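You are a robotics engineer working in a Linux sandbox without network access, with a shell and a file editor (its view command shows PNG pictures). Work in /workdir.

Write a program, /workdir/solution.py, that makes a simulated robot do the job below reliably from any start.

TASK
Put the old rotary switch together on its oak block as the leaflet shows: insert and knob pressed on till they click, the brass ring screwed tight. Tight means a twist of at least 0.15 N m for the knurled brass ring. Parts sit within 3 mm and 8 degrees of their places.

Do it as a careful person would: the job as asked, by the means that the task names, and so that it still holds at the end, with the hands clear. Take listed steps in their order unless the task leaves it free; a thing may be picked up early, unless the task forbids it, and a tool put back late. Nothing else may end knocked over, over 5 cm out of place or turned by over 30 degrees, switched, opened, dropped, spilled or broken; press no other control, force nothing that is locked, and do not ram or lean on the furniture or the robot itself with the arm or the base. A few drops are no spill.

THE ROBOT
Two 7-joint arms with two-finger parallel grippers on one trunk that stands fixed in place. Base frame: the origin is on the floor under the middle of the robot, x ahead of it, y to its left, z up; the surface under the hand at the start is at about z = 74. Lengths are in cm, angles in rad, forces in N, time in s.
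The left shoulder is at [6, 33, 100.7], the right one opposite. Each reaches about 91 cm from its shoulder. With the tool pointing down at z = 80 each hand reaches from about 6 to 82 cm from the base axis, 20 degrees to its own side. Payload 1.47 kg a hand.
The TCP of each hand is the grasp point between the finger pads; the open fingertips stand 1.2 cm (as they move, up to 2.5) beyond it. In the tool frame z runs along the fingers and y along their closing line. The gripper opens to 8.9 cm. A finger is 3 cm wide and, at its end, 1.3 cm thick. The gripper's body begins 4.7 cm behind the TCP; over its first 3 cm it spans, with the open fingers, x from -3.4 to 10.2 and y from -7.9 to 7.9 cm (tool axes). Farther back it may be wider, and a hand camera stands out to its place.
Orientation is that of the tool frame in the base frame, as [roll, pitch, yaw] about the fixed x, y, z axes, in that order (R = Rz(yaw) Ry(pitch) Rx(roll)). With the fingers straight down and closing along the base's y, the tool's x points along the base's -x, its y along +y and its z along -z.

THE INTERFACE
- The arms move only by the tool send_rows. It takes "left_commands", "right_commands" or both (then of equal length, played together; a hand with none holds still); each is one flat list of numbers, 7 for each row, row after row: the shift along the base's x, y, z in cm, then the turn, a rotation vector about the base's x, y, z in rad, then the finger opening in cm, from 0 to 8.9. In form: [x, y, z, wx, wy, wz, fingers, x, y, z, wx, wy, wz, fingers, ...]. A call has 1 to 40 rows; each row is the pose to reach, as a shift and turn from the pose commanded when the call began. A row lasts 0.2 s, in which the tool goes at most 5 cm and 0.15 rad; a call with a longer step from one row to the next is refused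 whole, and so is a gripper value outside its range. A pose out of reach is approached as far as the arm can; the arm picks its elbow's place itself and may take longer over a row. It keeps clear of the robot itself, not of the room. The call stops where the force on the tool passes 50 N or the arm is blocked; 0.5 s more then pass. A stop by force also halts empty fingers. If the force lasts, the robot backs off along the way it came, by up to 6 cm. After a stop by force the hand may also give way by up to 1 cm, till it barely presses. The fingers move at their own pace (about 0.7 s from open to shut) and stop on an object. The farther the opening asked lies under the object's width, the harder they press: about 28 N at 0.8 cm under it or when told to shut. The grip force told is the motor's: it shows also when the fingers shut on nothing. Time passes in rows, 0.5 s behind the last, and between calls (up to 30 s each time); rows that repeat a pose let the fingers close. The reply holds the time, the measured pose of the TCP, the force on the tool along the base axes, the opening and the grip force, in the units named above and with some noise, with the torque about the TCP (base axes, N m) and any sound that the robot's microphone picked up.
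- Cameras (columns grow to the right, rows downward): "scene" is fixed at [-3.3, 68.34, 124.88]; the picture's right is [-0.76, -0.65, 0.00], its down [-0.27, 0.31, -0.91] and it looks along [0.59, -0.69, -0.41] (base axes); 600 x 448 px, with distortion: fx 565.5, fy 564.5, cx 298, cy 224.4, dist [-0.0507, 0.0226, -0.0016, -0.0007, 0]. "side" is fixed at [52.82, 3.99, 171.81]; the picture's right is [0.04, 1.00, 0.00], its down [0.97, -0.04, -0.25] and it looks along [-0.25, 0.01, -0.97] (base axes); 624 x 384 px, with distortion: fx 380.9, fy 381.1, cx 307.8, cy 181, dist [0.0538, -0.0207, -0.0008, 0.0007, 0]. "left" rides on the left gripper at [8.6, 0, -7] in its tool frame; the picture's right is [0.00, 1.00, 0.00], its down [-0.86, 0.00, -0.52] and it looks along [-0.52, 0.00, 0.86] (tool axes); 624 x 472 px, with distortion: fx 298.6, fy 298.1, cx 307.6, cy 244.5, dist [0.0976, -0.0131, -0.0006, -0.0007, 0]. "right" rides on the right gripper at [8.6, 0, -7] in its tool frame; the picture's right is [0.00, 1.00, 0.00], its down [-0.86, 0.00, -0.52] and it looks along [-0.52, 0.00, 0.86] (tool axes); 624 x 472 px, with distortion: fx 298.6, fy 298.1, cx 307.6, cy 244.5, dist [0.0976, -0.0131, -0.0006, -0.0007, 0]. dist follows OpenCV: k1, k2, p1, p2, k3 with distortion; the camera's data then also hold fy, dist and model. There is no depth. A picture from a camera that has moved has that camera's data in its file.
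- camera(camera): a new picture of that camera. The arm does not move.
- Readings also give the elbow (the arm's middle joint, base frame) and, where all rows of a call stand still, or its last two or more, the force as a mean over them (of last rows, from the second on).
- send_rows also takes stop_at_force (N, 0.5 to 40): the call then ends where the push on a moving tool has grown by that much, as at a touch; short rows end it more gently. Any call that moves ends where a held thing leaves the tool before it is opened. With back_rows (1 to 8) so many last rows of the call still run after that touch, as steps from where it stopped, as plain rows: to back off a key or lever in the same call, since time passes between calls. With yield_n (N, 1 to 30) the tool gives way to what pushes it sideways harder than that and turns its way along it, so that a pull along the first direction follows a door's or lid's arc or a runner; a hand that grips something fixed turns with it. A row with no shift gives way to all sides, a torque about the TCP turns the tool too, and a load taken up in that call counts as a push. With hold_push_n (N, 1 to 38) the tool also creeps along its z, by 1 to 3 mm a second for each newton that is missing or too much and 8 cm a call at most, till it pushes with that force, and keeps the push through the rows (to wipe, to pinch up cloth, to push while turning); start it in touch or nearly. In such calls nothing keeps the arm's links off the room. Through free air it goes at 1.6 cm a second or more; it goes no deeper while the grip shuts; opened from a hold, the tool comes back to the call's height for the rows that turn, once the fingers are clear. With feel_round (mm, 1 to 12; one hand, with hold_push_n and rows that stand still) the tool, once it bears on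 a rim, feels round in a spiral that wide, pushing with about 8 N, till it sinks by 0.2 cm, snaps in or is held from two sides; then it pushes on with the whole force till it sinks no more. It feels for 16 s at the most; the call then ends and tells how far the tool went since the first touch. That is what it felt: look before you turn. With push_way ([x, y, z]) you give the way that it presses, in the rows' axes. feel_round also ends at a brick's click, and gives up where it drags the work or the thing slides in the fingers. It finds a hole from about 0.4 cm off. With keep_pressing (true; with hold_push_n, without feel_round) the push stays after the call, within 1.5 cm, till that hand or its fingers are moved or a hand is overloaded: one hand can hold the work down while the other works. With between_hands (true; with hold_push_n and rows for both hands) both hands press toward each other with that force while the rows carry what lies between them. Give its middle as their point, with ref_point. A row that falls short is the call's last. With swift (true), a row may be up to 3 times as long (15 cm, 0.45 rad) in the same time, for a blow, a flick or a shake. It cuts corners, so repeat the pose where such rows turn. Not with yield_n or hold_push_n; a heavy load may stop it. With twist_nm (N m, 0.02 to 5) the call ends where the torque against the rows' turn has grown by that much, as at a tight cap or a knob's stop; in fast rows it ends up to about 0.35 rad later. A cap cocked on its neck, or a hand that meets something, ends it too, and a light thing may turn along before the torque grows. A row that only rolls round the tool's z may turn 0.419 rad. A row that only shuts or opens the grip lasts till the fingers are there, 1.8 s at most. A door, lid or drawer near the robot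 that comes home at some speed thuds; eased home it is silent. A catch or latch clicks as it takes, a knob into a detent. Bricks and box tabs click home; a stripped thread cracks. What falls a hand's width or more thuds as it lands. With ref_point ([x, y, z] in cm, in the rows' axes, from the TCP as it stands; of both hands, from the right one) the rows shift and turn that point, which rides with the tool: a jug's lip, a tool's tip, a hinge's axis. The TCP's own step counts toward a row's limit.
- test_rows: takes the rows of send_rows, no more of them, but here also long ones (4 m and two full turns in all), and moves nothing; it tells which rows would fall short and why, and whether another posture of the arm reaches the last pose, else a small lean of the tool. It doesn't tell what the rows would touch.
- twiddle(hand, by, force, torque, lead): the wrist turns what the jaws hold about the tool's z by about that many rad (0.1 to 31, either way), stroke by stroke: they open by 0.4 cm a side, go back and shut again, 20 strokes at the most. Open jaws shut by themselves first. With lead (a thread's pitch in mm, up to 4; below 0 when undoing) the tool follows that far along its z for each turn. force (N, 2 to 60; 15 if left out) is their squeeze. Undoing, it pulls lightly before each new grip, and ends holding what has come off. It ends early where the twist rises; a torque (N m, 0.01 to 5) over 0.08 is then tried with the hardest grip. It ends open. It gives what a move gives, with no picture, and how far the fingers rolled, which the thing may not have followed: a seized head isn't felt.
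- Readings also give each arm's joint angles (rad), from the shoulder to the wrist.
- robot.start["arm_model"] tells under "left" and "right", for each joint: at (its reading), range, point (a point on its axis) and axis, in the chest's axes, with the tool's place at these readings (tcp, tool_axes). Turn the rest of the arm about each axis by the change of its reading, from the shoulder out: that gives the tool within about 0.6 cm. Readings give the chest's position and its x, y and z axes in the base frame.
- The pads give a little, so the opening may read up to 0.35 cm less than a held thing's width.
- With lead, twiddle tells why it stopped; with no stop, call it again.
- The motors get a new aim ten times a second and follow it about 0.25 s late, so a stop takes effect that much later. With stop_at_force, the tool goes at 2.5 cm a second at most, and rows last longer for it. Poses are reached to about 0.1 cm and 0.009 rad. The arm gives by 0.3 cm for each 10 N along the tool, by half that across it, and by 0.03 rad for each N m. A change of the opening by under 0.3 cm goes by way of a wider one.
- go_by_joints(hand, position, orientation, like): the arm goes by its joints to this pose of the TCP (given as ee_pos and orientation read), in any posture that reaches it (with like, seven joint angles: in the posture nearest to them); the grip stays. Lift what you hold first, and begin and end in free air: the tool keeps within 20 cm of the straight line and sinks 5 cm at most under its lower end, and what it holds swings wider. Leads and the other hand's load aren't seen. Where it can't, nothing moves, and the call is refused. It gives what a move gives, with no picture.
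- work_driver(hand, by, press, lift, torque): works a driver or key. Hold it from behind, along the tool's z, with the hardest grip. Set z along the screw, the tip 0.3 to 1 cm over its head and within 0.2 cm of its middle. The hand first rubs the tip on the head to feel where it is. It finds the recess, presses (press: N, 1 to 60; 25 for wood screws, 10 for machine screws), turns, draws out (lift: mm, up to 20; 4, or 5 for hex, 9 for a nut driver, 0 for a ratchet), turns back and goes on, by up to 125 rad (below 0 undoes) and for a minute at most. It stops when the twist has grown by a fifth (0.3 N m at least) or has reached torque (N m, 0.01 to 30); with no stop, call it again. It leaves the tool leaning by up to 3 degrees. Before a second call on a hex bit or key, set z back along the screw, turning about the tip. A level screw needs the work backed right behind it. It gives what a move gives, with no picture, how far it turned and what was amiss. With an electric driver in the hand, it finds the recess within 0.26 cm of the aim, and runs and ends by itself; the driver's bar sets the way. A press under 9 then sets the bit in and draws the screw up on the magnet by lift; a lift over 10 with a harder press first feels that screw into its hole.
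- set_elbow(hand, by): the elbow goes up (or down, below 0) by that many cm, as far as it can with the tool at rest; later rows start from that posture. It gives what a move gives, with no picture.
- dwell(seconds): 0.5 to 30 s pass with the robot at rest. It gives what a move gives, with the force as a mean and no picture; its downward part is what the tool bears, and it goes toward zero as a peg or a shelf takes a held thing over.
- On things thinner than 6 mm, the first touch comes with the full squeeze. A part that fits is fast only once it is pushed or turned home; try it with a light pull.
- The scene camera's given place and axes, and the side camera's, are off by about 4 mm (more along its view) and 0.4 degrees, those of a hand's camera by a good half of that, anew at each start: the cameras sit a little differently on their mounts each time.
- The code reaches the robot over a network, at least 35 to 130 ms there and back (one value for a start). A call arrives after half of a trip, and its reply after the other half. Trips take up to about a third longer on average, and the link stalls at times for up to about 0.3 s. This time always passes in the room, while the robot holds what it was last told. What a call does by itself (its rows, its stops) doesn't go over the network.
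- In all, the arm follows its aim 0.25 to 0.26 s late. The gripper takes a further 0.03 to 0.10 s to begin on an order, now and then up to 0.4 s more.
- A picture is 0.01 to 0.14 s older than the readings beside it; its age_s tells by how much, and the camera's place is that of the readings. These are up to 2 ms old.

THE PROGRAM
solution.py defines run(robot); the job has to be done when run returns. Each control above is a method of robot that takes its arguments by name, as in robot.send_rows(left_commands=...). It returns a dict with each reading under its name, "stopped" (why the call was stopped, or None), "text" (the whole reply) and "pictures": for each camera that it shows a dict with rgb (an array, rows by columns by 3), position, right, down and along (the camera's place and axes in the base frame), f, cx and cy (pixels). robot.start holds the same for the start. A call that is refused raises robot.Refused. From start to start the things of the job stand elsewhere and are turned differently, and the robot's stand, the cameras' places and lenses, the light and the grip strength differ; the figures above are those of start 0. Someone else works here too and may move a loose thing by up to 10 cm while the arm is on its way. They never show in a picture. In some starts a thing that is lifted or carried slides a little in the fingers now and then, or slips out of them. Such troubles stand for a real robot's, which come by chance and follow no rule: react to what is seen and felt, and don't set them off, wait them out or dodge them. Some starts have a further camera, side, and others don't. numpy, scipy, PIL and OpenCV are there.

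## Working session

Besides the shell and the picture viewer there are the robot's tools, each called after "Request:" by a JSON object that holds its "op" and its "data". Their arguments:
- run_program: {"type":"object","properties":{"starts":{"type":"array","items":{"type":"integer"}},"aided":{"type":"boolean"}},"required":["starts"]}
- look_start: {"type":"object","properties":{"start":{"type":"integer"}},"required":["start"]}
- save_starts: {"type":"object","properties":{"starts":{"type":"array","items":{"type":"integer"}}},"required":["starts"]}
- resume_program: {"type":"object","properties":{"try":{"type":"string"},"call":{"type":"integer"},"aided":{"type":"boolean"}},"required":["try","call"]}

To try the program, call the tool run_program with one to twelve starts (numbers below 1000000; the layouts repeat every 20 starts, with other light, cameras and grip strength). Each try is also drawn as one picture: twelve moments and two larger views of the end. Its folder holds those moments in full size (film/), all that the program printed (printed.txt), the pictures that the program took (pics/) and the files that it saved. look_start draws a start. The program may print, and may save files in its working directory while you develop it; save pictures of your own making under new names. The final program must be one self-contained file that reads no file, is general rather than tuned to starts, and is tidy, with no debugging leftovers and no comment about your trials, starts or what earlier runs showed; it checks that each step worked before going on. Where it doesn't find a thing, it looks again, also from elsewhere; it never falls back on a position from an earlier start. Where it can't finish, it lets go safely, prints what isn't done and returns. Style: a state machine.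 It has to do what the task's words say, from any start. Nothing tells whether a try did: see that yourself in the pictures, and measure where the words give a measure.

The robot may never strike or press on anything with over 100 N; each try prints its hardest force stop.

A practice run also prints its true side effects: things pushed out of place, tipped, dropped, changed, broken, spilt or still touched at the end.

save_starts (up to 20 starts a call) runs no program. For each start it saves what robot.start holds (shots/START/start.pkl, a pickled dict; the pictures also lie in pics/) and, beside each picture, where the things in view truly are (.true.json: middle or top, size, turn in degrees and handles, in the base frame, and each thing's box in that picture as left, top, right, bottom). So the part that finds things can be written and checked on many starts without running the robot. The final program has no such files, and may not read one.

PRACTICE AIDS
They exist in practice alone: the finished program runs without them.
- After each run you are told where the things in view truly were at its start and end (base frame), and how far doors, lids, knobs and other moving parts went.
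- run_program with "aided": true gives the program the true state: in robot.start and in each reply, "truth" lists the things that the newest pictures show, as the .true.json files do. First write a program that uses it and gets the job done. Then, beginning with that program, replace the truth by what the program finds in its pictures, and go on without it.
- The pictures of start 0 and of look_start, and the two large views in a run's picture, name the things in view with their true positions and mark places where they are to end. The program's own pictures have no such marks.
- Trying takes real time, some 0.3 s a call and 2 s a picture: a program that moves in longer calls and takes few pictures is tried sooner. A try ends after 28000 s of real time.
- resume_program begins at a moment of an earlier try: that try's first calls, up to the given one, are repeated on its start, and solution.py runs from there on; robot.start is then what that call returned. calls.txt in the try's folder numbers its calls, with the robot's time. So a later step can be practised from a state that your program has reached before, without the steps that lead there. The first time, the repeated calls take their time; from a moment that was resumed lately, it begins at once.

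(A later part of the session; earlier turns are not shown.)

Request:
{"op": "run_program", "data": {"starts": [120,121,123,128,129,130,132,135,136,137,138,139], "aided": true}}

```text
start 120: the program ran to its end; ended at 1735 s after 933 calls; force stops 0; side effects: none; picture: runs/036_start120/film.png
truly, at the start (base frame, cm): oak switch block middle [35.3, 6.5, 75.5], turned -89.0 degrees; round switch cover middle [47.0, -7.0, 75.3], turned -103.0 degrees; porcelain switch insert middle [27.0, 9.2, 76.4], turned 18.0 degrees; knurled brass ring middle [42.3, 6.8, 74.4], turned -22.0 degrees; cream wing knob middle [46.7, -18.6, 75.2], turned 126.0 degrees; switch leaflet middle [70.2, 11.7, 87.3], turned -81.0 degrees
truly, at the end (base frame, cm): oak switch block middle [35.2, 6.6, 75.5], turned -89.0 degrees; round switch cover middle [47.0, 5.4, 75.3], turned 100.0 degrees; porcelain switch insert middle [35.1, 10.9, 78.5], turned 92.0 degrees; knurled brass ring middle [41.9, 6.8, 74.4], turned -21.0 degrees; cream wing knob middle [46.7, -18.6, 75.2], turned 126.0 degrees; two-hole fuse cover middle [35.0, 56.0, 75.8], turned -8.0 degrees
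insert: dropped on purpose
cover: dropped on purpose
Not done: cover, ring, screw, knob, check
sounds {'heard': 2, 'thud': 1, 'snap': 1} real 2016 sim 1735.4 pics 129

start 121: the program ran to its end; ended at 2089 s after 1134 calls; force stops 0; side effects: none; picture: runs/036_start121/film.png
truly, at the start (base frame, cm): oak switch block middle [42.5, -4.0, 75.5], turned -29.0 degrees; round switch cover middle [41.9, -17.8, 75.3], turned -92.0 degrees; porcelain switch insert middle [38.7, 8.3, 76.4], turned -94.0 degrees; knurled brass ring middle [30.0, 0.0, 74.4], turned 71.0 degrees; cream wing knob middle [30.9, -14.9, 75.2], turned 178.0 degrees; switch leaflet middle [68.9, 8.2, 87.3], turned -94.0 degrees
truly, at the end (base frame, cm): oak switch block middle [42.5, -4.0, 75.5], turned -29.0 degrees; round switch cover middle [55.1, 3.6, 75.3], turned 13.0 degrees; porcelain switch insert middle [38.7, -1.9, 78.5], turned -30.0 degrees; knurled brass ring middle [30.0, 0.0, 74.4], turned 71.0 degrees; cream wing knob middle [30.7, -18.4, 75.2], turned 178.0 degrees
insert: dropped on purpose
insert: the fingers met something
insert: the fingers met something
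insert: the fingers met something
insert: the fingers met something
insert: the fingers met something
insert: the fingers met something
insert: it found no way there; nothing moved
insert: the insert did not go on
cover: dropped on purpose
cover: it found no way there; nothing moved
cover: it found no way there; nothing moved
cover: stopped in row 4 (right hand): the held thing left the tool; the commanded pose is now the measured one
Not done: cover, ring, screw, knob, check
sounds {'heard': 1, 'snap': 1} real 2372 sim 2088.8 pics 152

start 123: the program ran to its end; ended at 1687 s after 930 calls; force stops 0; side effects: none; picture: runs/036_start123/film.png
truly, at the start (base frame, cm): oak switch block middle [51.4, -7.1, 75.5], turned -14.0 degrees; round switch cover middle [56.9, 6.7, 75.3], turned 157.0 degrees; porcelain switch insert middle [58.6, 24.4, 76.4], turned 143.0 degrees; knurled brass ring middle [31.3, 29.7, 74.4], turned -167.0 degrees; cream wing knob middle [37.6, -15.4, 75.2], turned -56.0 degrees; switch leaflet middle [75.4, 7.6, 87.3], turned -88.0 degrees
truly, at the end (base frame, cm): oak switch block middle [51.4, -7.3, 75.5], turned -12.0 degrees; round switch cover middle [40.5, -0.7, 75.3], turned 106.0 degrees; porcelain switch insert middle [47.2, -6.4, 78.5], turned -12.0 degrees; knurled brass ring middle [31.3, 29.7, 74.4], turned -167.0 degrees; cream wing knob middle [37.6, -15.4, 75.2], turned -56.0 degrees; two-hole fuse cover middle [40.0, 56.0, 75.8], turned -8.0 degrees; porcelain fuse cap middle [54.0, 59.0, 75.6], turned 90.0 degrees
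insert: dropped on purpose
cover: dropped on purpose
Not done: cover, ring, screw, knob, check
sounds {'heard': 1, 'snap': 1} real 2027 sim 1687.4 pics 124

start 128: the program ran to its end; ended at 2795 s after 1630 calls; force stops 0; side effects: none; picture: runs/036_start128/film.png
truly, at the start (base frame, cm): oak switch block middle [38.9, -19.6, 75.5], turned 52.0 degrees; round switch cover middle [46.6, 1.1, 75.3], turned 136.0 degrees; porcelain switch insert middle [38.3, 13.8, 76.4], turned -161.0 degrees; knurled brass ring middle [57.4, 21.6, 74.4], turned -32.0 degrees; cream wing knob middle [38.7, 0.2, 75.2], turned -114.0 degrees; switch leaflet middle [72.6, 8.3, 87.3], turned -87.0 degrees
truly, at the end (base frame, cm): oak switch block middle [39.2, -19.7, 75.5], turned 42.0 degrees; round switch cover middle [36.0, -22.6, 77.4], turned 116.0 degrees; porcelain switch insert middle [36.0, -22.6, 78.5], turned 41.0 degrees; knurled brass ring middle [36.0, -22.6, 79.2], turned 74.0 degrees; cream wing knob middle [36.0, -22.6, 81.0], turned -138.0 degrees; two-hole fuse cover middle [40.0, 61.0, 75.8], turned -8.0 degrees
insert: the insert is not between the fingers
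insert: dropped on purpose
insert: the insert is nowhere to be seen
cover: dropped on purpose
cover: stopped (right hand): the held thing left the tool; the commanded pose is now the measured one
cover: it found no way there; nothing moved
cover: it found no way there; nothing moved
cover: stopped (right hand): the held thing left the tool; the commanded pose is now the measured one
ring: stopped (right hand): the held thing left the tool; the commanded pose is now the measured one
knob: stopped (right hand): the held thing left the tool; the commanded pose is now the measured one
knob: dropped on purpose
knob: stopped in row 5 (right hand): the held thing left the tool; the commanded pose is now the measured one
The switch is put together.
sounds {'heard': 3, 'snap': 2, 'thud': 1} real 2881 sim 2795.3 pics 230

start 129: the program ran to its end; ended at 1588 s after 1015 calls; force stops 0; side effects: none; picture: runs/036_start129/film.png
truly, at the start (base frame, cm): oak switch block middle [53.3, 4.1, 75.5], turned -139.0 degrees; round switch cover middle [39.1, -5.8, 75.3], turned -75.0 degrees; porcelain switch insert middle [37.2, 3.8, 76.4], turned 124.0 degrees; knurled brass ring middle [31.4, -11.6, 74.4], turned -177.0 degrees; cream wing knob middle [30.7, -0.3, 75.2], turned 97.0 degrees; switch leaflet middle [74.5, -8.2, 87.3], turned -95.0 degrees; two-hole fuse cover middle [40.0, 51.0, 75.8], turned -8.0 degrees; porcelain fuse cap middle [54.0, 54.0, 75.6], turned 90.0 degrees
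truly, at the end (base frame, cm): oak switch block middle [53.6, 6.6, 75.5], turned -161.0 degrees; round switch cover middle [57.7, 8.0, 77.4], turned -56.0 degrees; porcelain switch insert middle [57.7, 8.0, 78.5], turned -161.0 degrees; knurled brass ring middle [57.7, 8.0, 79.2], turned -99.0 degrees; cream wing knob middle [57.7, 8.0, 81.0], turned 20.0 degrees; two-hole fuse cover middle [40.0, 51.0, 75.8], turned -8.0 degrees
insert: stopped (left hand): the held thing left the tool; the commanded pose is now the measured one
insert: the block is not under the hand
cover: stopped (left hand): the held thing left the tool; the commanded pose is now the measured one
ring: dropped on purpose
ring: stopped (left hand): the held thing left the tool; the commanded pose is now the measured one
ring: the ring slides over its thread, so it is upside down
ring: stopped in row 5 (left hand): the held thing left the tool; the commanded pose is now the measured one
ring: stopped (left hand): the held thing left the tool; the commanded pose is now the measured one
ring: the ring slides over its thread, so it is upside down
ring: stopped (left hand): the held thing left the tool; the commanded pose is now the measured one
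ring: the ring slides over its thread, so it is upside down
ring: stopped in row 1 (left hand): the held thing left the tool; the commanded pose is now the measured one
knob: stopped (left hand): the held thing left the tool; the commanded pose is now the measured one
knob: dropped on purpose
knob: stopped (left hand): the held thing left the tool; the commanded pose is now the measured one
knob: stopped (left hand): the held thing left the tool; the commanded pose is now the measured one
Not done: the ring's twist (only 0.12 N m was felt)
sounds {'heard': 3, 'snap': 2, 'thud': 1} real 2071 sim 1588.0 pics 177

start 130: the program ran to its end; ended at 1737 s after 942 calls; force stops 0; side effects: none; picture: runs/036_start130/film.png
truly, at the start (base frame, cm): oak switch block middle [35.2, -3.7, 75.5], turned 163.0 degrees; round switch cover middle [28.5, -18.2, 75.3], turned 52.0 degrees; porcelain switch insert middle [52.9, 12.6, 76.4], turned 77.0 degrees; knurled brass ring middle [44.9, -18.7, 74.4], turned 39.0 degrees; cream wing knob middle [52.2, -18.3, 75.2], turned 146.0 degrees; switch leaflet middle [71.0, -4.8, 87.3], turned -86.0 degrees
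truly, at the end (base frame, cm): oak switch block middle [35.1, -3.7, 75.5], turned 163.0 degrees; round switch cover middle [54.7, 2.5, 75.3], turned -88.0 degrees; porcelain switch insert middle [39.2, -5.0, 78.5], turned -17.0 degrees; knurled brass ring middle [44.9, -18.7, 74.4], turned 39.0 degrees; cream wing knob middle [52.2, -18.3, 75.2], turned 146.0 degrees; two-hole fuse cover middle [40.0, 51.0, 75.8], turned -8.0 degrees; porcelain fuse cap middle [54.0, 54.0, 75.6], turned 90.0 degrees
insert: dropped on purpose
cover: the cover is not between the fingers
cover: dropped on purpose
Not done: cover, ring, screw, knob, check
sounds {'heard': 1, 'snap': 1} real 2080 sim 1737.0 pics 123

start 132: the program ran to its end; ended at 1895 s after 933 calls; force stops 0; side effects: none; picture: runs/036_start132/film.png
truly, at the start (base frame, cm): oak switch block middle [41.3, -16.4, 75.5], turned 61.0 degrees; round switch cover middle [48.2, -33.2, 75.3], turned 60.0 degrees; porcelain switch insert middle [55.4, -13.4, 76.4], turned 7.0 degrees; knurled brass ring middle [58.0, -4.2, 74.4], turned -102.0 degrees; cream wing knob middle [52.2, -5.6, 75.2], turned 131.0 degrees; switch leaflet middle [75.0, -6.9, 87.3], turned -92.0 degrees; two-hole fuse cover middle [45.0, 46.0, 75.8], turned -8.0 degrees
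truly, at the end (base frame, cm): oak switch block middle [41.4, -16.5, 75.5], turned 59.0 degrees; round switch cover middle [34.3, -12.5, 75.3], turned -21.0 degrees; porcelain switch insert middle [39.2, -20.2, 78.5], turned -121.0 degrees; knurled brass ring middle [58.0, -4.2, 74.4], turned -102.0 degrees; cream wing knob middle [52.2, -5.6, 75.2], turned 131.0 degrees; two-hole fuse cover middle [45.0, 46.0, 75.8], turned -8.0 degrees; porcelain fuse cap middle [59.0, 49.0, 75.6], turned 90.0 degrees
insert: dropped on purpose
cover: dropped on purpose
cover: it found no way there; nothing moved
cover: the fingers met something
cover: the fingers met something
Not done: cover, ring, screw, knob, check
sounds {'heard': 1, 'snap': 1} real 2312 sim 1894.5 pics 127

start 135: the program ran to its end; ended at 869 s after 529 calls; force stops 0; side effects: none; picture: runs/036_start135/film.png
truly, at the start (base frame, cm): oak switch block middle [43.4, 20.3, 75.5], turned -145.0 degrees; round switch cover middle [50.5, 0.1, 75.3], turned -108.0 degrees; porcelain switch insert middle [28.7, -0.9, 76.4], turned 119.0 degrees; knurled brass ring middle [26.1, 15.3, 74.4], turned -115.0 degrees; cream wing knob middle [35.4, -12.1, 75.2], turned -101.0 degrees; switch leaflet middle [70.0, 2.9, 87.3], turned -90.0 degrees; porcelain fuse cap middle [49.0, 59.0, 75.6], turned 90.0 degrees; two-hole fuse cover middle [35.0, 56.0, 75.8], turned -8.0 degrees
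truly, at the end (base frame, cm): oak switch block middle [43.8, 20.3, 75.5], turned -153.0 degrees; round switch cover middle [47.6, 22.2, 77.4], turned 170.0 degrees; porcelain switch insert middle [47.6, 22.3, 78.5], turned 27.0 degrees; knurled brass ring middle [47.6, 22.3, 79.2], turned -117.0 degrees; cream wing knob middle [47.6, 22.3, 81.0], turned -152.0 degrees; two-hole fuse cover middle [35.0, 56.0, 75.8], turned -8.0 degrees; porcelain fuse cap middle [49.0, 59.0, 75.6], turned 90.0 degrees
insert: out of reach
insert: out of reach
insert: dropped on purpose
insert: the insert is not between the fingers
insert: stopped (left hand): the held thing left the tool; the commanded pose is now the measured one
cover: dropped on purpose
ring: stopped (left hand): the held thing left the tool; the commanded pose is now the measured one
knob: dropped on purpose
knob: stopped (left hand): the held thing left the tool; the commanded pose is now the measured one
The switch is put together.
sounds {'heard': 4, 'snap': 3, 'thud': 1, 'pop': 1} real 1262 sim 869.4 pics 106

start 136: the program ran to its end; ended at 1658 s after 920 calls; force stops 0; side effects: none; picture: runs/036_start136/film.png
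truly, at the start (base frame, cm): oak switch block middle [33.1, 1.2, 75.5], turned -99.0 degrees; round switch cover middle [38.1, -18.9, 75.3], turned -172.0 degrees; porcelain switch insert middle [47.3, 8.0, 76.4], turned 35.0 degrees; knurled brass ring middle [32.2, 13.0, 74.4], turned 149.0 degrees; cream wing knob middle [42.1, -11.0, 75.2], turned 124.0 degrees; two-hole fuse cover middle [35.0, 46.0, 75.8], turned -8.0 degrees; switch leaflet middle [69.9, -1.0, 87.3], turned -83.0 degrees; porcelain fuse cap middle [49.0, 49.0, 75.6], turned 90.0 degrees
truly, at the end (base frame, cm): oak switch block middle [33.1, 1.2, 75.5], turned -99.0 degrees; round switch cover middle [48.8, -22.7, 75.3], turned -114.0 degrees; porcelain switch insert middle [33.8, 5.4, 78.5], turned -99.0 degrees; knurled brass ring middle [32.2, 13.0, 74.4], turned 149.0 degrees; cream wing knob middle [40.6, -10.3, 75.2], turned -164.0 degrees; two-hole fuse cover middle [35.0, 46.0, 75.8], turned -8.0 degrees; porcelain fuse cap middle [49.0, 49.0, 75.6], turned 90.0 degrees
insert: dropped on purpose
cover: dropped on purpose
cover: stopped in row 4 (right hand): the held thing left the tool; the commanded pose is now the measured one
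cover: stopped (right hand): the held thing left the tool; the commanded pose is now the measured one
cover: stopped (right hand): the held thing left the tool; the commanded pose is now the measured one
cover: stopped (right hand): the held thing left the tool; the commanded pose is now the measured one
letting go: stopped (right hand): the held thing left the tool; the commanded pose is now the measured one
Not done: cover, ring, screw, knob, check
sounds {'heard': 4, 'snap': 1, 'thud': 3} real 1938 sim 1658.0 pics 118

start 137: the program ran to its end; ended at 1015 s after 598 calls; force stops 0; side effects: none; picture: runs/036_start137/film.png
truly, at the start (base frame, cm): oak switch block middle [54.5, -13.3, 75.5], turned -26.0 degrees; round switch cover middle [39.6, -32.5, 75.3], turned -102.0 degrees; porcelain switch insert middle [53.0, 3.7, 76.4], turned -1.0 degrees; knurled brass ring middle [39.1, 6.5, 74.4], turned 97.0 degrees; cream wing knob middle [39.1, -8.2, 75.2], turned 145.0 degrees; two-hole fuse cover middle [45.0, 46.0, 75.8], turned -8.0 degrees; switch leaflet middle [79.9, -1.9, 87.3], turned -101.0 degrees
truly, at the end (base frame, cm): oak switch block middle [54.5, -14.1, 75.5], turned -33.0 degrees; round switch cover middle [50.9, -11.7, 77.4], turned -178.0 degrees; porcelain switch insert middle [50.9, -11.7, 78.5], turned -34.0 degrees; knurled brass ring middle [50.9, -11.7, 79.2], turned -64.0 degrees; cream wing knob middle [50.9, -11.7, 81.0], turned 146.0 degrees; two-hole fuse cover middle [45.0, 46.0, 75.8], turned -8.0 degrees; porcelain fuse cap middle [59.0, 49.0, 75.6], turned 90.0 degrees
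insert: dropped on purpose
cover: dropped on purpose
ring: dropped on purpose
ring: stopped in row 5 (right hand): the held thing left the tool; the commanded pose is now the measured one
ring: the ring slides over its thread, so it is upside down
knob: dropped on purpose
knob: dropped on purpose
knob: stopped (right hand): the held thing left the tool; the commanded pose is now the measured one
The switch is put together.
sounds {'heard': 2, 'snap': 2} real 1415 sim 1014.7 pics 112

start 138: the program ran to its end; ended at 1710 s after 956 calls; force stops 0; side effects: none; picture: runs/036_start138/film.png
truly, at the start (base frame, cm): oak switch block middle [43.5, -15.7, 75.5], turned 73.0 degrees; round switch cover middle [31.7, -15.2, 75.3], turned 77.0 degrees; porcelain switch insert middle [37.5, 23.5, 76.4], turned 135.0 degrees; knurled brass ring middle [35.0, 7.9, 74.4], turned 155.0 degrees; cream wing knob middle [47.5, 8.3, 75.2], turned 3.0 degrees; switch leaflet middle [69.5, -2.7, 87.3], turned -94.0 degrees
truly, at the end (base frame, cm): oak switch block middle [43.5, -15.7, 75.5], turned 73.0 degrees; round switch cover middle [39.8, 7.5, 75.3], turned 154.0 degrees; porcelain switch insert middle [42.3, -19.8, 78.5], turned 73.0 degrees; knurled brass ring middle [34.9, 7.9, 74.4], turned 154.0 degrees; cream wing knob middle [47.9, 1.4, 75.2], turned 54.0 degrees; two-hole fuse cover middle [35.0, 56.0, 75.8], turned -8.0 degrees; porcelain fuse cap middle [49.0, 59.0, 75.6], turned 90.0 degrees
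insert: the insert is not between the fingers
insert: dropped on purpose
cover: dropped on purpose
cover: the fingers met something
cover: stopped (left hand): the held thing left the tool; the commanded pose is now the measured one
Not done: cover, ring, screw, knob, check
sounds {'heard': 1, 'snap': 1} real 2037 sim 1709.5 pics 134

start 139: the program ran to its end; ended at 849 s after 530 calls; force stops 0; side effects: switch ring on the floor; picture: runs/036_start139/film.png
truly, at the start (base frame, cm): oak switch block middle [43.6, -5.2, 75.5], turned -84.0 degrees; round switch cover middle [53.0, -3.5, 75.3], turned 0.0 degrees; porcelain switch insert middle [42.1, 11.8, 76.4], turned -132.0 degrees; knurled brass ring middle [56.2, -13.0, 74.4], turned 71.0 degrees; cream wing knob middle [32.3, -14.5, 75.2], turned 156.0 degrees; switch leaflet middle [73.2, -10.6, 87.3], turned -90.0 degrees
truly, at the end (base frame, cm): oak switch block middle [43.6, -5.1, 75.5], turned -85.0 degrees; round switch cover middle [43.2, -0.7, 77.4], turned 73.0 degrees; porcelain switch insert middle [43.2, -0.8, 78.5], turned 96.0 degrees; knurled brass ring middle [17.0, 19.5, 0.4], turned 155.0 degrees; cream wing knob middle [32.3, -14.5, 75.2], turned 156.0 degrees; two-hole fuse cover middle [40.0, 46.0, 75.8], turned -8.0 degrees; porcelain fuse cap middle [54.0, 49.0, 75.6], turned 90.0 degrees; slate fuse board middle [44.0, 67.0, 77.1], turned -92.0 degrees
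insert: the insert is not between the fingers
insert: dropped on purpose
cover: dropped on purpose
ring: dropped on purpose
ring: the ring is nowhere to be seen
ring: the ring is nowhere to be seen
Not done: ring, screw, knob, check
sounds {'heard': 2, 'snap': 1, 'thud': 2} real 1130 sim 849.4 pics 113
```

```bash
cd /workdir && ls && wc -l src/*.py && cat build.sh mk.sh && cat src/a_geometry.py src/b_vision.py
```

```text
__pycache__
al.py
build.sh
core.py
dbg.py
dev.py
drop.py
ev.py
exp1.py
exp2.py
exp3.py
exp4.py
exp5.py
exp6.py
exp7.py
exp8.py
fit0.py
g0.py
groups.py
lib0.py
lint.py
log.py
mk.sh
mont.py
off.py
pics
pr.sh
runs
shots
sl.py
slides.py
sol.py
solution.py
src
src_032
st.py
start0
t1.py
t10.py
t2.py
t3.py
t4.py
t5.py
t6.py
t7.py
t8.py
t9.py
ta.py
tk.py
tmp
tr.py
vv.py
xl.py
xp.py
xq.py
zz.py
  240 src/a_geometry.py
  290 src/b_vision.py
  200 src/c_scene.py
  207 src/d_hand.py
  535 src/e_job.py
 1472 total
#!/bin/bash
cat src/[a-e]_*.py > sol.py
#!/bin/bash
cd /workdir; ./build.sh; cat sol.py dev.py $@ > solution.py; python -m py_compile solution.py
"""Put the rotary switch together on its oak block: insert, cover, screw ring and wing knob.

Things are found in the hand cameras' pictures by their colours and then measured by fitting their outlines.
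A state machine fetches one part after the other, seats it, and checks it by sound, force and sight.
Lengths are in cm, angles in rad, forces in N and torques in N m.
"""
import re
from collections import Counter, namedtuple
from enum import Enum, auto

import cv2
import numpy as np
from scipy.ndimage import gaussian_filter1d
from scipy.optimize import least_squares
from scipy.spatial import ConvexHull
from scipy.spatial.transform import Rotation

TABLE = 74.0
UP = np.array([0.0, 0.0, 1.0])
DOWN = np.diag([-1.0, 1.0, -1.0])


# ---------------------------------------------------------------- poses

def rot(vector):
    return cv2.Rodrigues(np.asarray(vector, float))[0]


def rotvec(matrix):
    return Rotation.from_matrix(matrix).as_rotvec()


def wrap(angle, period=2 * np.pi):
    return (angle + period / 2) % period - period / 2


class Pose:
    def __init__(self, p=(0, 0, 0), R=np.eye(3)):
        self.p, self.R = np.array(p, float), np.array(R, float)

    def __matmul__(self, other):
        return Pose(self.p + self.R @ other.p, self.R @ other.R)

    def __call__(self, points):
        return np.asarray(points) @ self.R.T + self.p

    def inverse(self):
        return Pose(-self.R.T @ self.p, self.R.T)

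    def shifted(self, by):
        return Pose(self.p + by, self.R)

    def at_height(self, z):
        return Pose([*self.p[:2], z], self.R)

    @property
    def yaw(self):
        return float(np.arctan2(-self.R[0, 1], self.R[1, 1]))

    @property
    def tilt(self):
        return float(np.arccos(np.clip(self.R[2, 2], -1, 1)))

    @property
    def lean(self):
        return float(np.arcsin(np.clip(self.R[2, 0], -1, 1)))


def upright(p, yaw=0.0):
    return Pose(p, rot(UP * yaw))


def about(pivot, turn):
    R = rot(turn)
    return Pose(pivot - R @ pivot, R)


def pointing_down(p, yaw, lean=0.0):
    """A tool pose; at yaw 0 the camera is on the robot's side, and a positive lean raises it."""
    return Pose(p, rot(UP * yaw) @ rot([0, lean, 0]) @ DOWN)


# ---------------------------------------------------------------- shapes

# Hues as (log red/green, log green/blue), counted from the table's own hue.
HUES = {"table": (0, 0), "white": (0.10, -0.04), "cream": (0.15, 0.09), "oak": (0.40, 0.28), "brown": (0.36, 0.04),
        "brass": (0.29, 0.47), "blue": (-0.4, -0.6)}
COLOUR = {name: index for index, name in enumerate([*HUES, "unknown"])}
PALE = {COLOUR["white"], COLOUR["cream"]}


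def lathe(profile, x=0.0, facets=48):
    a = np.arange(facets) * 2 * np.pi / facets
    return np.vstack([np.c_[x + r * np.cos(a), r * np.sin(a), np.full(facets, z)] for r, z in profile])


def box(xs, ys, zs):
    return np.array([[x, y, z] for x in xs for y in ys for z in zs], float)


class Piece:
    """A convex piece of a thing, or the flat mouth of a hole. Only traced pieces have an exact outline."""

    def __init__(self, points, colour="unknown", traced=True, solid=True):
        self.points, self.colour, self.traced, self.solid = points, COLOUR[colour], traced, solid
        self.planes = np.unique(ConvexHull(points).equations.round(6), axis=0) if solid else None

    def distance(self, points):
        return (points @ self.planes[:, :3].T + self.planes[:, 3]).max(1)

    def hides(self, eye, points):
        a = self.planes[:, :3] @ eye + self.planes[:, 3] + 0.012
        b = (points - eye) @ self.planes[:, :3].T
        t = -a / np.where(abs(b) < 1e-9, 1e-9, b)
        return np.where(b < 0, t, 0).max(1) < np.minimum(np.where(b >= 0, t, 1).min(1), 0.995)


def screened(eye, points, bodies, own=None):
    """Which of the points a solid piece hides from the eye; the bodies are pairs of pieces and their pose."""
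    out = np.zeros(len(points), bool)
    for pieces, pose in bodies:
        back = pose.inverse()
        for piece in pieces:
            if piece.solid and piece is not own:
                out |= piece.hides(back(eye), back(points))
    return out


def hole(radius, z, x=0.0):
    return Piece(lathe([(radius, z)], x, 32), solid=False)


def block_shape():
    """The origin lies under the switch's axis, and x runs toward the cable's end."""
    body = np.vstack([box((-3.4, 11.8), (-2.77, 2.77), (0.13, 1.87)), box((-3.27, 11.67), (-2.9, 2.9), (0.13, 1.87)),
                      box((-3.27, 11.67), (-2.77, 2.77), (0, 2.0))])
    pin = [(0.19, 2.0), (0.19, 2.8), (0.15, 2.98), (0.06, 3.1)]
    return [Piece(body, "oak"), hole(0.49, 2.0), Piece(box((3.9, 12.0), (-0.5, 0.5), (2.0, 3.0)), "white", False),
            *(Piece(lathe(pin, x, 12), "brass") for x in (-1.5, 1.5))]


def insert_shape():
    blade = np.vstack([box((-0.35, 0.35), (-0.14, 0.14), (3.62, 4.7)), box((-0.23, 0.23), (-0.04, 0.04), (4.89,))])
    return [Piece(lathe([(2.25, 0), (2.3, 0.05), (2.3, 1.53), (2.25, 1.58)]), "white"),
            hole(0.228, 1.58, -1.51), hole(0.228, 1.58, 1.51), Piece(lathe([(1.1, 1.58), (1.1, 2.3)]), "white", False),
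            Piece(lathe([(0.69, 2.3), (0.69, 3.62)]), "brass"), Piece(blade, "white")]


def cover_shape():
    dome = [(1.5 + 1.13 * np.cos(t), 1.42 + 1.28 * np.sin(t)) for t in np.linspace(0, np.pi / 2, 7)]
    return [Piece(lathe([(2.7, 0)] + dome), "brown"), hole(0.748, 2.7)]


def ring_shape():
    return [Piece(lathe([(1.24, 0), (1.297, 0.06), (1.297, 0.84), (1.24, 0.9)]), "brass"), hole(0.728, 0.9)]


def knob_shape():
    side = [(1.42, 0.6, 0.08), (2.0, 1.3, 0.08), (2.0, 2.09, -0.08), (1.6, 2.49, -0.08)]
    wing = [box((-x, x), (-0.42, 0.42), (z,)) for x, z, _ in side]
    wing += [box((0.08 - x, x - 0.08), (-0.5, 0.5), (z + inward,)) for x, z, inward in side]
    return [Piece(lathe([(1.09, 0), (1.09, 0.58), (0.7, 1.0)]), "cream"), Piece(np.vstack(wing), "cream")]


SHAPES = {"block": block_shape(), "insert": insert_shape(), "cover": cover_shape(), "ring": ring_shape(),
          "knob": knob_shape()}
CLOUDS = {name: np.vstack([piece.points for piece in pieces if piece.solid]) for name, pieces in SHAPES.items()}
RING_TURNED_OVER = Pose([0, 0, 0.9], DOWN)

# Grip width; the heights over the part's foot of the fingertips, and between which its sides can be held; the tilt
# from which it still rights itself; the foot's height over the table where it meets the switch, where it comes to
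# rest, and where it ends; whether it is keyed, so that it fits two ways only and clicks.
Part = namedtuple("Part", "width tip waist tipping entry rest seat keyed")
PARTS = {"insert": Part(4.6, 0.35, (0.2, 1.4), 0.75, 3.1, 2.0, 2.0, True),
         "cover": Part(5.3, 0.35, (0.1, 1.1), 0.75, 6.9, 2.0, 2.0, False),
         "ring": Part(2.55, 0.2, (0.08, 0.82), 0.6, 6.9, 5.3, 4.7, False),
         "knob": Part(1.0, 1.0, (1.4, 2.0), 0.3, 6.9, 5.7, 5.7, True)}


def fingertip(opening):
    """How far the fingertips stand beyond the TCP."""
    return np.sqrt(5.5 ** 2 - (opening / 2 - 0.9) ** 2) - 3.0


def finger_shape(opening):
    pieces, tip, inner = [], fingertip(opening), opening / 2
    for s in (-1, 1):
        pad = box((-1.6, 1.6), (s * (inner - 0.08), s * (inner + 1.5)), (tip - 5.5, tip + 0.1))
        link = np.vstack([box((-2, 2), (s * inner, s * (inner + 3.4)), (tip - 6, tip - 4.4)),
                          box((-2, 2), (s * 1.0, s * 6.0), (-6,))])
        pieces += [Piece(pad, traced=False), Piece(link, traced=False)]
    return pieces


def hand_balls(opening):
    """Balls (x, y, z, radius) that enclose the gripper, its camera and the wrist."""
    y, tip = opening / 2, fingertip(opening)
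    half = [(*centre, 0.2) for centre in box(np.linspace(-1.3, 1.3, 4), (y + 0.2, y + 1.1), tip - np.r_[0.2, 1.2, 2.4])]
    half += [(0, y + 1.3, -2.8, 1.9), (0, 7, -6.2, 2.1), (0, 2.2, -7.5, 3.4), (0, 1.8, -12, 3.8)]
    middle = [(9, 0, -7.9, 2.3), (5.5, 0, -10.5, 1.3), (-4.4, 0, -9.7, 2.2), (0, 0, -17, 4.2), (0, 0, -25, 9.0)]
    return np.vstack([half, np.multiply(half, (1, -1, 1, 1)), middle])


def reach_down(opening, lean):
    """How far the leaning hand reaches below its TCP."""
    x, _, z, radius = hand_balls(opening).T
    return (np.multiply.outer(np.cos(lean), z) - np.multiply.outer(np.sin(lean), x) + radius).max(-1)


def regrips(name, body):
    """Ways to take a part that lies anyhow and to set it down better by leaning the hand, the best first.

    Each is a tool pose, the part's width there, and the lean to end with. A part on its head goes onto its side
    first; but the cover would roll back from there, so it is turned until it tips upright by itself.
    """
    wanted, cloud = np.pi / 2 * (body.tilt > 2.6 and name != "cover"), CLOUDS[name]
    leans = np.linspace(-0.9, 1.4, 24)
    first, aside, bite = (grid.reshape(-1, 1) for grid in np.meshgrid(
        leans[:-2], (-1.1, -0.8, -0.4, 0, 0.4, 0.8, 1.1), (0.3, 0.5, 0.9)))
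    along, across = np.c_[np.sin(first), np.cos(first)], np.c_[np.cos(first), -np.sin(first)]
    raised = np.stack([np.sin(first - leans), np.cos(first - leans)], -1)
    ways = []
    for yaw in np.arange(0, 2 * np.pi, 0.1):
        local = upright([0, 0, TABLE], yaw).inverse() @ body
        closing, points = abs(local.R[1]), local(cloud)
        skew = np.arccos(min(1, closing.max() if name == "knob" else max(closing[2], np.hypot(*closing[:2]))))
        if skew > 0.45:
            continue
        width, ends = np.ptp(points[:, 1]), local(np.outer(PARTS[name].waist, UP))[:, ::2]
        tcp = ends[(along @ ends.T).argmax(1)] + aside * across + (fingertip(width) - bite) * along
        hanging = (raised * tcp[:, None]).sum(2) - (raised @ points[:, ::2].T).min(2)
        fall = np.maximum(reach_down(width, leans) + 0.1 - hanging, 0)
        left = abs(np.arccos(np.clip(raised @ local.R[::2, 2], -1, 1)) - wanted)
        cost = (3 * left + 30 * np.maximum(left - PARTS[name].tipping, 0) + 1.5 * fall + 2 * skew - 0.6 * bite
                + 0.5 * aside ** 2 + 0.2 * (first ** 2 + leans ** 2))
        free = tcp[:, 1:] - reach_down(width, first) > 0.1
        ways += [(*row, points[:, 1].min() + width / 2, yaw, width)
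                 for row in np.c_[cost.min(1), tcp, first, leans[cost.argmin(1)]][free[:, 0]]]
    for _, x, z, lean, final, y, yaw, width in sorted(ways):
        yield upright([0, 0, TABLE], yaw) @ pointing_down([x, y, z], 0, lean), width, final


# ---------------------------------------------------------------- pictures

CELL = 0.25
CORNER = np.array([14.0, -66.0])
GRID = np.stack(np.meshgrid(np.arange(280), np.arange(500), indexing="ij"), -1) * CELL + CORNER


def paint(canvas, outline, value):
    cv2.fillConvexPoly(canvas, cv2.convexHull(np.round(np.clip(outline, -2000, 2000) * 8).astype(np.int32)),
                       int(value), shift=3)


def disc(radius):
    return cv2.getStructuringElement(cv2.MORPH_ELLIPSE, (2 * round(radius) + 1,) * 2)


class Patch:
    """A patch in a picture, given by the rays to its rim: its place and area as a low thing, and its tangent planes."""

    def __init__(self, eye, rays):
        middle = rays.mean(0) / np.linalg.norm(rays.mean(0))
        across = np.linalg.svd(middle[None])[2][1:]
        flat = (rays / (rays @ middle)[:, None]) @ across.T
        distance = (eye[2] - TABLE - 1.5) / max(-middle[2], 0.1)
        self.place = eye + distance * middle
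        self.area = cv2.contourArea((distance * flat).astype(np.float32))
        ways = lathe([(1, 0)], facets=20)[:, :2]
        normals = ways @ across - np.outer((ways @ flat.T).max(1), middle)
        self.planes = np.c_[normals, normals @ eye]


class View:
    """One picture of a hand's camera, with each pixel's colour class."""

    def __init__(self, picture, hand, tool, opening):
        self.hand, self.tool, self.fingers = hand, tool, finger_shape(opening)
        self.f = np.array([picture["f"], picture.get("fy", picture["f"])])
        self.centre = np.array([picture["cx"], picture["cy"]])
        self.dist = np.array(picture.get("dist", np.zeros(5)), float)
        rgb = picture["rgb"].astype(np.float32)
        r, g, b = rgb.transpose(2, 0, 1)
        self.channels = np.dstack([(r + g + b) / 3, 2 * (r - g), g - b])
        self.colours = self.classify(rgb)

    def classify(self, rgb):
        covered = np.zeros(rgb.shape[:2], np.uint8)
        for piece in self.fingers:
            paint(covered, self.project(self.tool(piece.points)), 1)
        r, g, b = np.log(cv2.GaussianBlur(rgb, (0, 0), 1.0) + 6).transpose(2, 0, 1)
        hue = np.dstack([r - g, g - b])
        sample = hue[covered == 0][::7]
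        sample = sample[abs(sample[:, 0] - np.percentile(sample[:, 0], 20)) < 0.03]
        hue -= np.median(sample, axis=0)
        colours = np.argmin([((hue - known) ** 2).sum(2) for known in HUES.values()], axis=0).astype(np.uint8)
        colours[cv2.dilate(covered, disc(3)) > 0] = COLOUR["unknown"]
        return colours

    @property
    def camera(self):
        return self.tool @ self.hand.mount

    def pixels(self, local):
        x, y = (local[:, :2] / np.maximum(local[:, 2:], 0.1)).T
        k1, k2, p1, p2, k3 = self.dist
        r2 = np.minimum(x * x + y * y, 3.0)
        s = 1 + r2 * (k1 + r2 * (k2 + r2 * k3))
        bent = np.c_[x * s + 2 * p1 * x * y + p2 * (r2 + 2 * x * x), y * s + p1 * (r2 + 2 * y * y) + 2 * p2 * x * y]
        return bent * self.f + self.centre

    def project(self, points):
        return self.pixels(self.camera.inverse()(np.atleast_2d(points)))

    def inside(self, uv, margin=4):
        size = np.array(self.colours.shape[::-1])
        return ((uv > margin) & (uv < size - 1 - margin)).all(1)

    def reaches(self, point, span):
        """Shrinking search widths in pixels, from a span in cm at this point."""
        width = span * self.f[0] / np.linalg.norm(point - self.camera.p)
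        return np.geomspace(np.clip(width, 4, 16), 2, 5).round()

    def plan(self, height):
        """The colours as if seen from straight above, at this height over the table."""
        points = np.c_[GRID.reshape(-1, 2), np.full(GRID[..., 0].size, TABLE + height)]
        uv = np.clip(self.project(points), -9, 2000).reshape(GRID.shape).astype(np.float32)
        return cv2.remap(self.colours, uv, None, cv2.INTER_NEAREST, borderValue=COLOUR["unknown"])

    def hidden(self, points, bodies, own=None):
        screens = [(self.fingers, self.tool)] + [(SHAPES[name], pose) for name, pose in bodies.items()]
        return screened(self.camera.p, points, screens, own)

    def outline(self, name, bodies, step=2.5):
        """The visible points of a thing's outline: in its own frame, in the picture, and their normals there."""
        pose, found = bodies[name], []
        to_camera = self.camera.inverse() @ pose
        for piece in SHAPES[name]:
            if not piece.traced:
                continue
            local = to_camera(piece.points)
            flat = (local[:, :2] / np.maximum(local[:, 2:], 0.1) * self.f).astype(np.float32)
            a = cv2.convexHull(flat, returnPoints=False).ravel()
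            b = np.roll(a, -1)
            length = np.linalg.norm(flat[b] - flat[a], axis=1)
            run = np.r_[0, np.cumsum(length)]
            at = np.arange(0.5, min(run[-1], 3000), step)
            k = np.searchsorted(run, at, "right") - 1
            along = piece.points[b[k]] - piece.points[a[k]]
            points = piece.points[a[k]] + along * ((at - run[k]) / length[k])[:, None]
            along /= np.linalg.norm(along, axis=1, keepdims=True)
            found.append(np.c_[points, along][~self.hidden(pose(points), bodies, piece)])
        points, along = np.hsplit(np.vstack(found), 2)
        uv = self.pixels(to_camera(points))
        t = self.pixels(to_camera(points + 0.01 * along)) - uv
        t /= np.linalg.norm(t, axis=1, keepdims=True) + 1e-9
        keep = self.inside(uv)
        return points[keep], uv[keep], np.c_[t[:, 1], -t[:, 0]][keep]

    def edges(self, uv, normal, reach):
        """How far along its normal each point is from the picture's nearest strong edge, and whether there is one."""
        s = np.arange(-reach - 2, reach + 2.01, 0.5)
        across = uv[:, None] + s[:, None] * normal[:, None]
        side = np.c_[-normal[:, 1], normal[:, 0]][:, None]
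        profile = sum(cv2.remap(self.channels, (across + k * side).astype(np.float32), None, cv2.INTER_CUBIC,
                                borderMode=cv2.BORDER_REPLICATE) for k in (-1, 0, 1)) / 3
        slope = 2 * np.linalg.norm(gaussian_filter1d(profile, 1.2, axis=1, order=1), axis=2)
        peak = np.zeros(slope.shape, bool)
        peak[:, 4:-4] = (slope[:, 4:-4] >= slope[:, 3:-5]) & (slope[:, 4:-4] > slope[:, 5:-3])
        score = np.where(peak, slope * np.exp(-0.5 * (s / reach) ** 2), 0)
        i, row = np.clip(score.argmax(1), 1, len(s) - 2), np.arange(len(uv))
        a, b, c = slope[row, i - 1], slope[row, i], slope[row, i + 1]
        return s[i] + 0.25 * (a - c) / np.minimum(a - 2 * b + c, -1e-6), score.max(1) > 3

    def agreement(self, names, bodies):
        """How well these things' visible area has their colours, with table round it; 0 if too little shows."""
        unknown = COLOUR["unknown"]
        drawn, whole = np.full(self.colours.shape, unknown, np.uint8), 0.0
        solid, others, above = (np.zeros_like(drawn) for _ in range(3))
        for name, pose in ((name, bodies[name]) for name in SHAPES if name in bodies):
            for piece in SHAPES[name]:
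                uv = self.project(pose(piece.points))
                if name in names:
                    paint(drawn, uv, piece.colour)
                    paint(solid, uv, 1)
                    whole = max(whole, cv2.contourArea(cv2.convexHull(uv.astype(np.float32))))
                else:
                    paint(above if pose.p[2] > bodies[names[0]].p[2] + 1 else others, uv, 1)
        visible = (self.colours != unknown) & (above == 0)
        shown = visible & (drawn != unknown)
        rim = visible & (cv2.dilate(solid, disc(8)) > cv2.dilate(solid | others, disc(4)))
        if shown.sum() < max(30, 0.4 * whole):
            return 0.0
        inner = KINSHIP[drawn[shown], self.colours[shown]].mean()
        return min(inner, (self.colours[rim] == COLOUR["table"]).mean() + 0.2) if rim.sum() > 50 else inner

    def patches(self, name, bodies):
        """The patches that have a part's colours and belong to none of these bodies."""
        own = {piece.colour for piece in SHAPES[name] if piece.solid}
        own |= PALE if own & PALE else own
        taken = np.zeros_like(self.colours)
        for piece, pose in ((piece, pose) for other, pose in bodies.items() for piece in SHAPES[other]):
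            if piece.colour in own:
                paint(taken, self.project(pose(piece.points)), 1)
        mask = np.isin(self.colours, list(own)) & (cv2.dilate(taken, disc(2)) == 0)
        mask = cv2.morphologyEx(mask.astype(np.uint8), cv2.MORPH_OPEN, np.ones((4, 4)))
        for rim in cv2.findContours(mask, cv2.RETR_EXTERNAL, cv2.CHAIN_APPROX_NONE)[0]:
            flat = cv2.undistortPoints((rim - 0.5 - self.centre) / self.f, np.eye(3), self.dist)[:, 0]
            yield Patch(self.camera.p, np.c_[flat, np.ones(len(flat))] @ self.camera.R.T)

    def sample(self, points, bodies):
        """The mean brightness, redness and yellowness at those of the points that show; not a number if none does."""
        uv = self.project(points)
        uv = uv[self.inside(uv) & ~self.hidden(points + 0.1 * UP, bodies)]
        if not len(uv):
            return np.full(3, np.nan)
        return cv2.remap(self.channels, uv[None].astype(np.float32), None, cv2.INTER_LINEAR)[0].mean(0)


def kinship():
    """How well a seen colour class stands for an expected one."""
    table = np.eye(len(COLOUR), dtype=np.float32)
    for a, b in (("white", "cream"), ("oak", "brass"), ("oak", "brown")):
        table[COLOUR[a], COLOUR[b]] = table[COLOUR[b], COLOUR[a]] = 0.4
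    table[COLOUR["oak"], COLOUR["brown"]] = 0.9
    return table


KINSHIP = kinship()

# How freely a fit may shift along and turn about x, y and z.
LEVEL = (1.0, 1.0, 1e-4, 1e-4, 1e-4, 0.5)
ROUGHLY_LEVEL = (1.0, 1.0, 0.2, 1e-4, 1e-4, 0.5)
STACKED = (0.05, 0.05, 1.0, 1e-4, 1e-4, 0.3)
IN_HAND = (0.005, 0.05, 1.0, 0.01, 0.1, 0.1)
FREE = (1.0, 1.0, 1.0, 0.5, 0.5, 0.5)


def fit(views, names, bodies, span, freedom=LEVEL, axes=np.eye(3), calibrate=False):
    """Move the named bodies as one until their outlines lie on the pictures' edges, sought within span.

    Returns the bodies and the share of the outline that found an edge; the share near the axis must keep up with it.
    With calibrate the camera's mount is fitted too.
    """
    bodies, hand = dict(bodies), views[0].hand
    prior = 1 / np.r_[freedom, [0.4] * 3, [0.006] * 3][:12 if calibrate else 6] ** 2
    moved = np.zeros(len(prior))
    for reach in views[0].reaches(bodies[names[0]].p, span):
        matches, central = [], []
        for view in views:
            for name in names:
                points, uv, normal = view.outline(name, bodies)
                if len(points):
                    offset, seen = view.edges(uv, normal, reach)
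                    matches.append((view, name, points[seen], (uv + offset[:, None] * normal)[seen], normal[seen]))
                    central += [np.c_[np.linalg.norm(points[:, :2], axis=1) < 2.75, seen]]
        if sum(len(match[2]) for match in matches) < 12:
            return bodies, 0.0
        for _ in range(3):
            pivot, rows, errors = bodies[names[0]].p, [], []
            for view, name, points, target, normal in matches:
                camera, world = view.camera, bodies[name](points)
                local = camera.inverse()(world)
                uv = view.pixels(local)
                g = np.stack([((view.pixels(local + e) - uv) * normal).sum(1) for e in np.eye(3) * 1e-4], 1) / 1e-4
                w = g @ camera.R.T
                rows.append(np.c_[w @ axes, np.cross(world - pivot, w) @ axes, -g, np.cross(g, local)])
                errors.append(((uv - target) * normal).sum(1))
            J, error = np.vstack(rows)[:, :len(prior)], np.concatenate(errors)
            weight = 1 / (1 + (error / max(0.4, reach / 5)) ** 2)
            normal_matrix = J.T @ (J * weight[:, None]) + np.diag(prior)
            step = -np.linalg.solve(normal_matrix, J.T @ (weight * error) + prior * moved)
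            moved += step
            motion = about(pivot, axes @ step[3:6]).shifted(axes @ step[:3])
            bodies.update({name: motion @ bodies[name] for name in names})
            if calibrate:
                hand.mount = hand.mount @ Pose(step[6:9], rot(step[9:]))
    central, matched = np.vstack(central).T
    matched[matched] = abs(error) < 1.5
    return bodies, float(min(matched.mean(), matched[central].mean() + 0.25 if central.sum() > 30 else 1))


def candidates(plan, group, yaws, count=3):
    """Places (x, y, yaw) where the plan has the colours of a group of bodies, with bare table round them."""
    reach = max(np.linalg.norm(pose(CLOUDS[name])[:, :2], axis=1).max() for name, pose in group.items())
    half, unknown = int((reach + 2) / CELL), COLOUR["unknown"]
    likeness = KINSHIP[:, plan]
    best, best_yaw = np.zeros(plan.shape, np.float32), np.zeros(plan.shape)
    for yaw in yaws:
        drawn, solid = np.full((2 * half + 1,) * 2, unknown, np.uint8), np.zeros((2 * half + 1,) * 2, np.uint8)
        for name, pose in group.items():
            for piece in SHAPES[name]:
                outline = (upright([0, 0, 0], yaw) @ pose)(piece.points)[:, 1::-1] / CELL + half
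                paint(drawn, outline, piece.colour)
                paint(solid, outline, 1)
        rim = (cv2.dilate(solid, disc(1.75 / CELL)) - cv2.dilate(solid, disc(0.75 / CELL))).astype(np.float32)
        inner = sum(cv2.filter2D(likeness[c], -1, (drawn == c).astype(np.float32))
                    for c in np.unique(drawn) if c != unknown) / (drawn != unknown).sum()
        around = likeness[COLOUR["table"]] + 0.4 * likeness[unknown]
        score = inner * cv2.filter2D(around, -1, rim / rim.sum())
        best_yaw[score > best] = yaw
        best = np.maximum(best, score)
    found = []
    while len(found) < count and best.max() > 0.2:
        cell = np.unravel_index(best.argmax(), best.shape)
        found.append((*GRID[cell], best_yaw[cell]))
        best[np.linalg.norm(GRID - GRID[cell], axis=2) < min(reach, 3)] = 0
    return found


def attitudes(name, patches, count=6):
    """Poses in which a part best fills these patches from several pictures: upright, on its head, and turned anyhow."""
    resting = [np.r_[-UP, -TABLE]] * 2 * len(patches)
    normals, offsets = np.hsplit(np.vstack([patch.planes for patch in patches] + resting), [3])
    turns, cloud = np.vstack([[np.eye(3), DOWN], Rotation.random(5000, 0).as_matrix()]), CLOUDS[name]
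    local, bulge = normals @ turns, -np.inf
    for point in cloud[ConvexHull(cloud).vertices]:
        bulge = np.maximum(bulge, local @ point)
    room, weights = offsets.T - bulge, np.ones((len(turns), len(normals), 1))
    for scale in (1.0, 0.5, 0.3, 0.2, 0.15):
        weighted = (weights * normals).transpose(0, 2, 1)
        places = np.linalg.solve(weighted @ normals, weighted @ room[..., None])[..., 0]
        places[:, 2] = np.maximum(places[:, 2], TABLE + bulge[:, -1])
        weights = 1 / (1 + ((places @ normals.T - room)[..., None] / scale) ** 2)
    best = []
    for k in np.argsort(-weights.sum((1, 2))):
        likeness = (np.diag(turns[k].T @ turns[other]) for other in best)
        if len(best) < count and all(z < 0.85 or name == "knob" and abs(x) < 0.85 for x, _, z in likeness):
            best.append(k)
    return [Pose(places[k], turns[k]) for k in [0, 1] + best]
```

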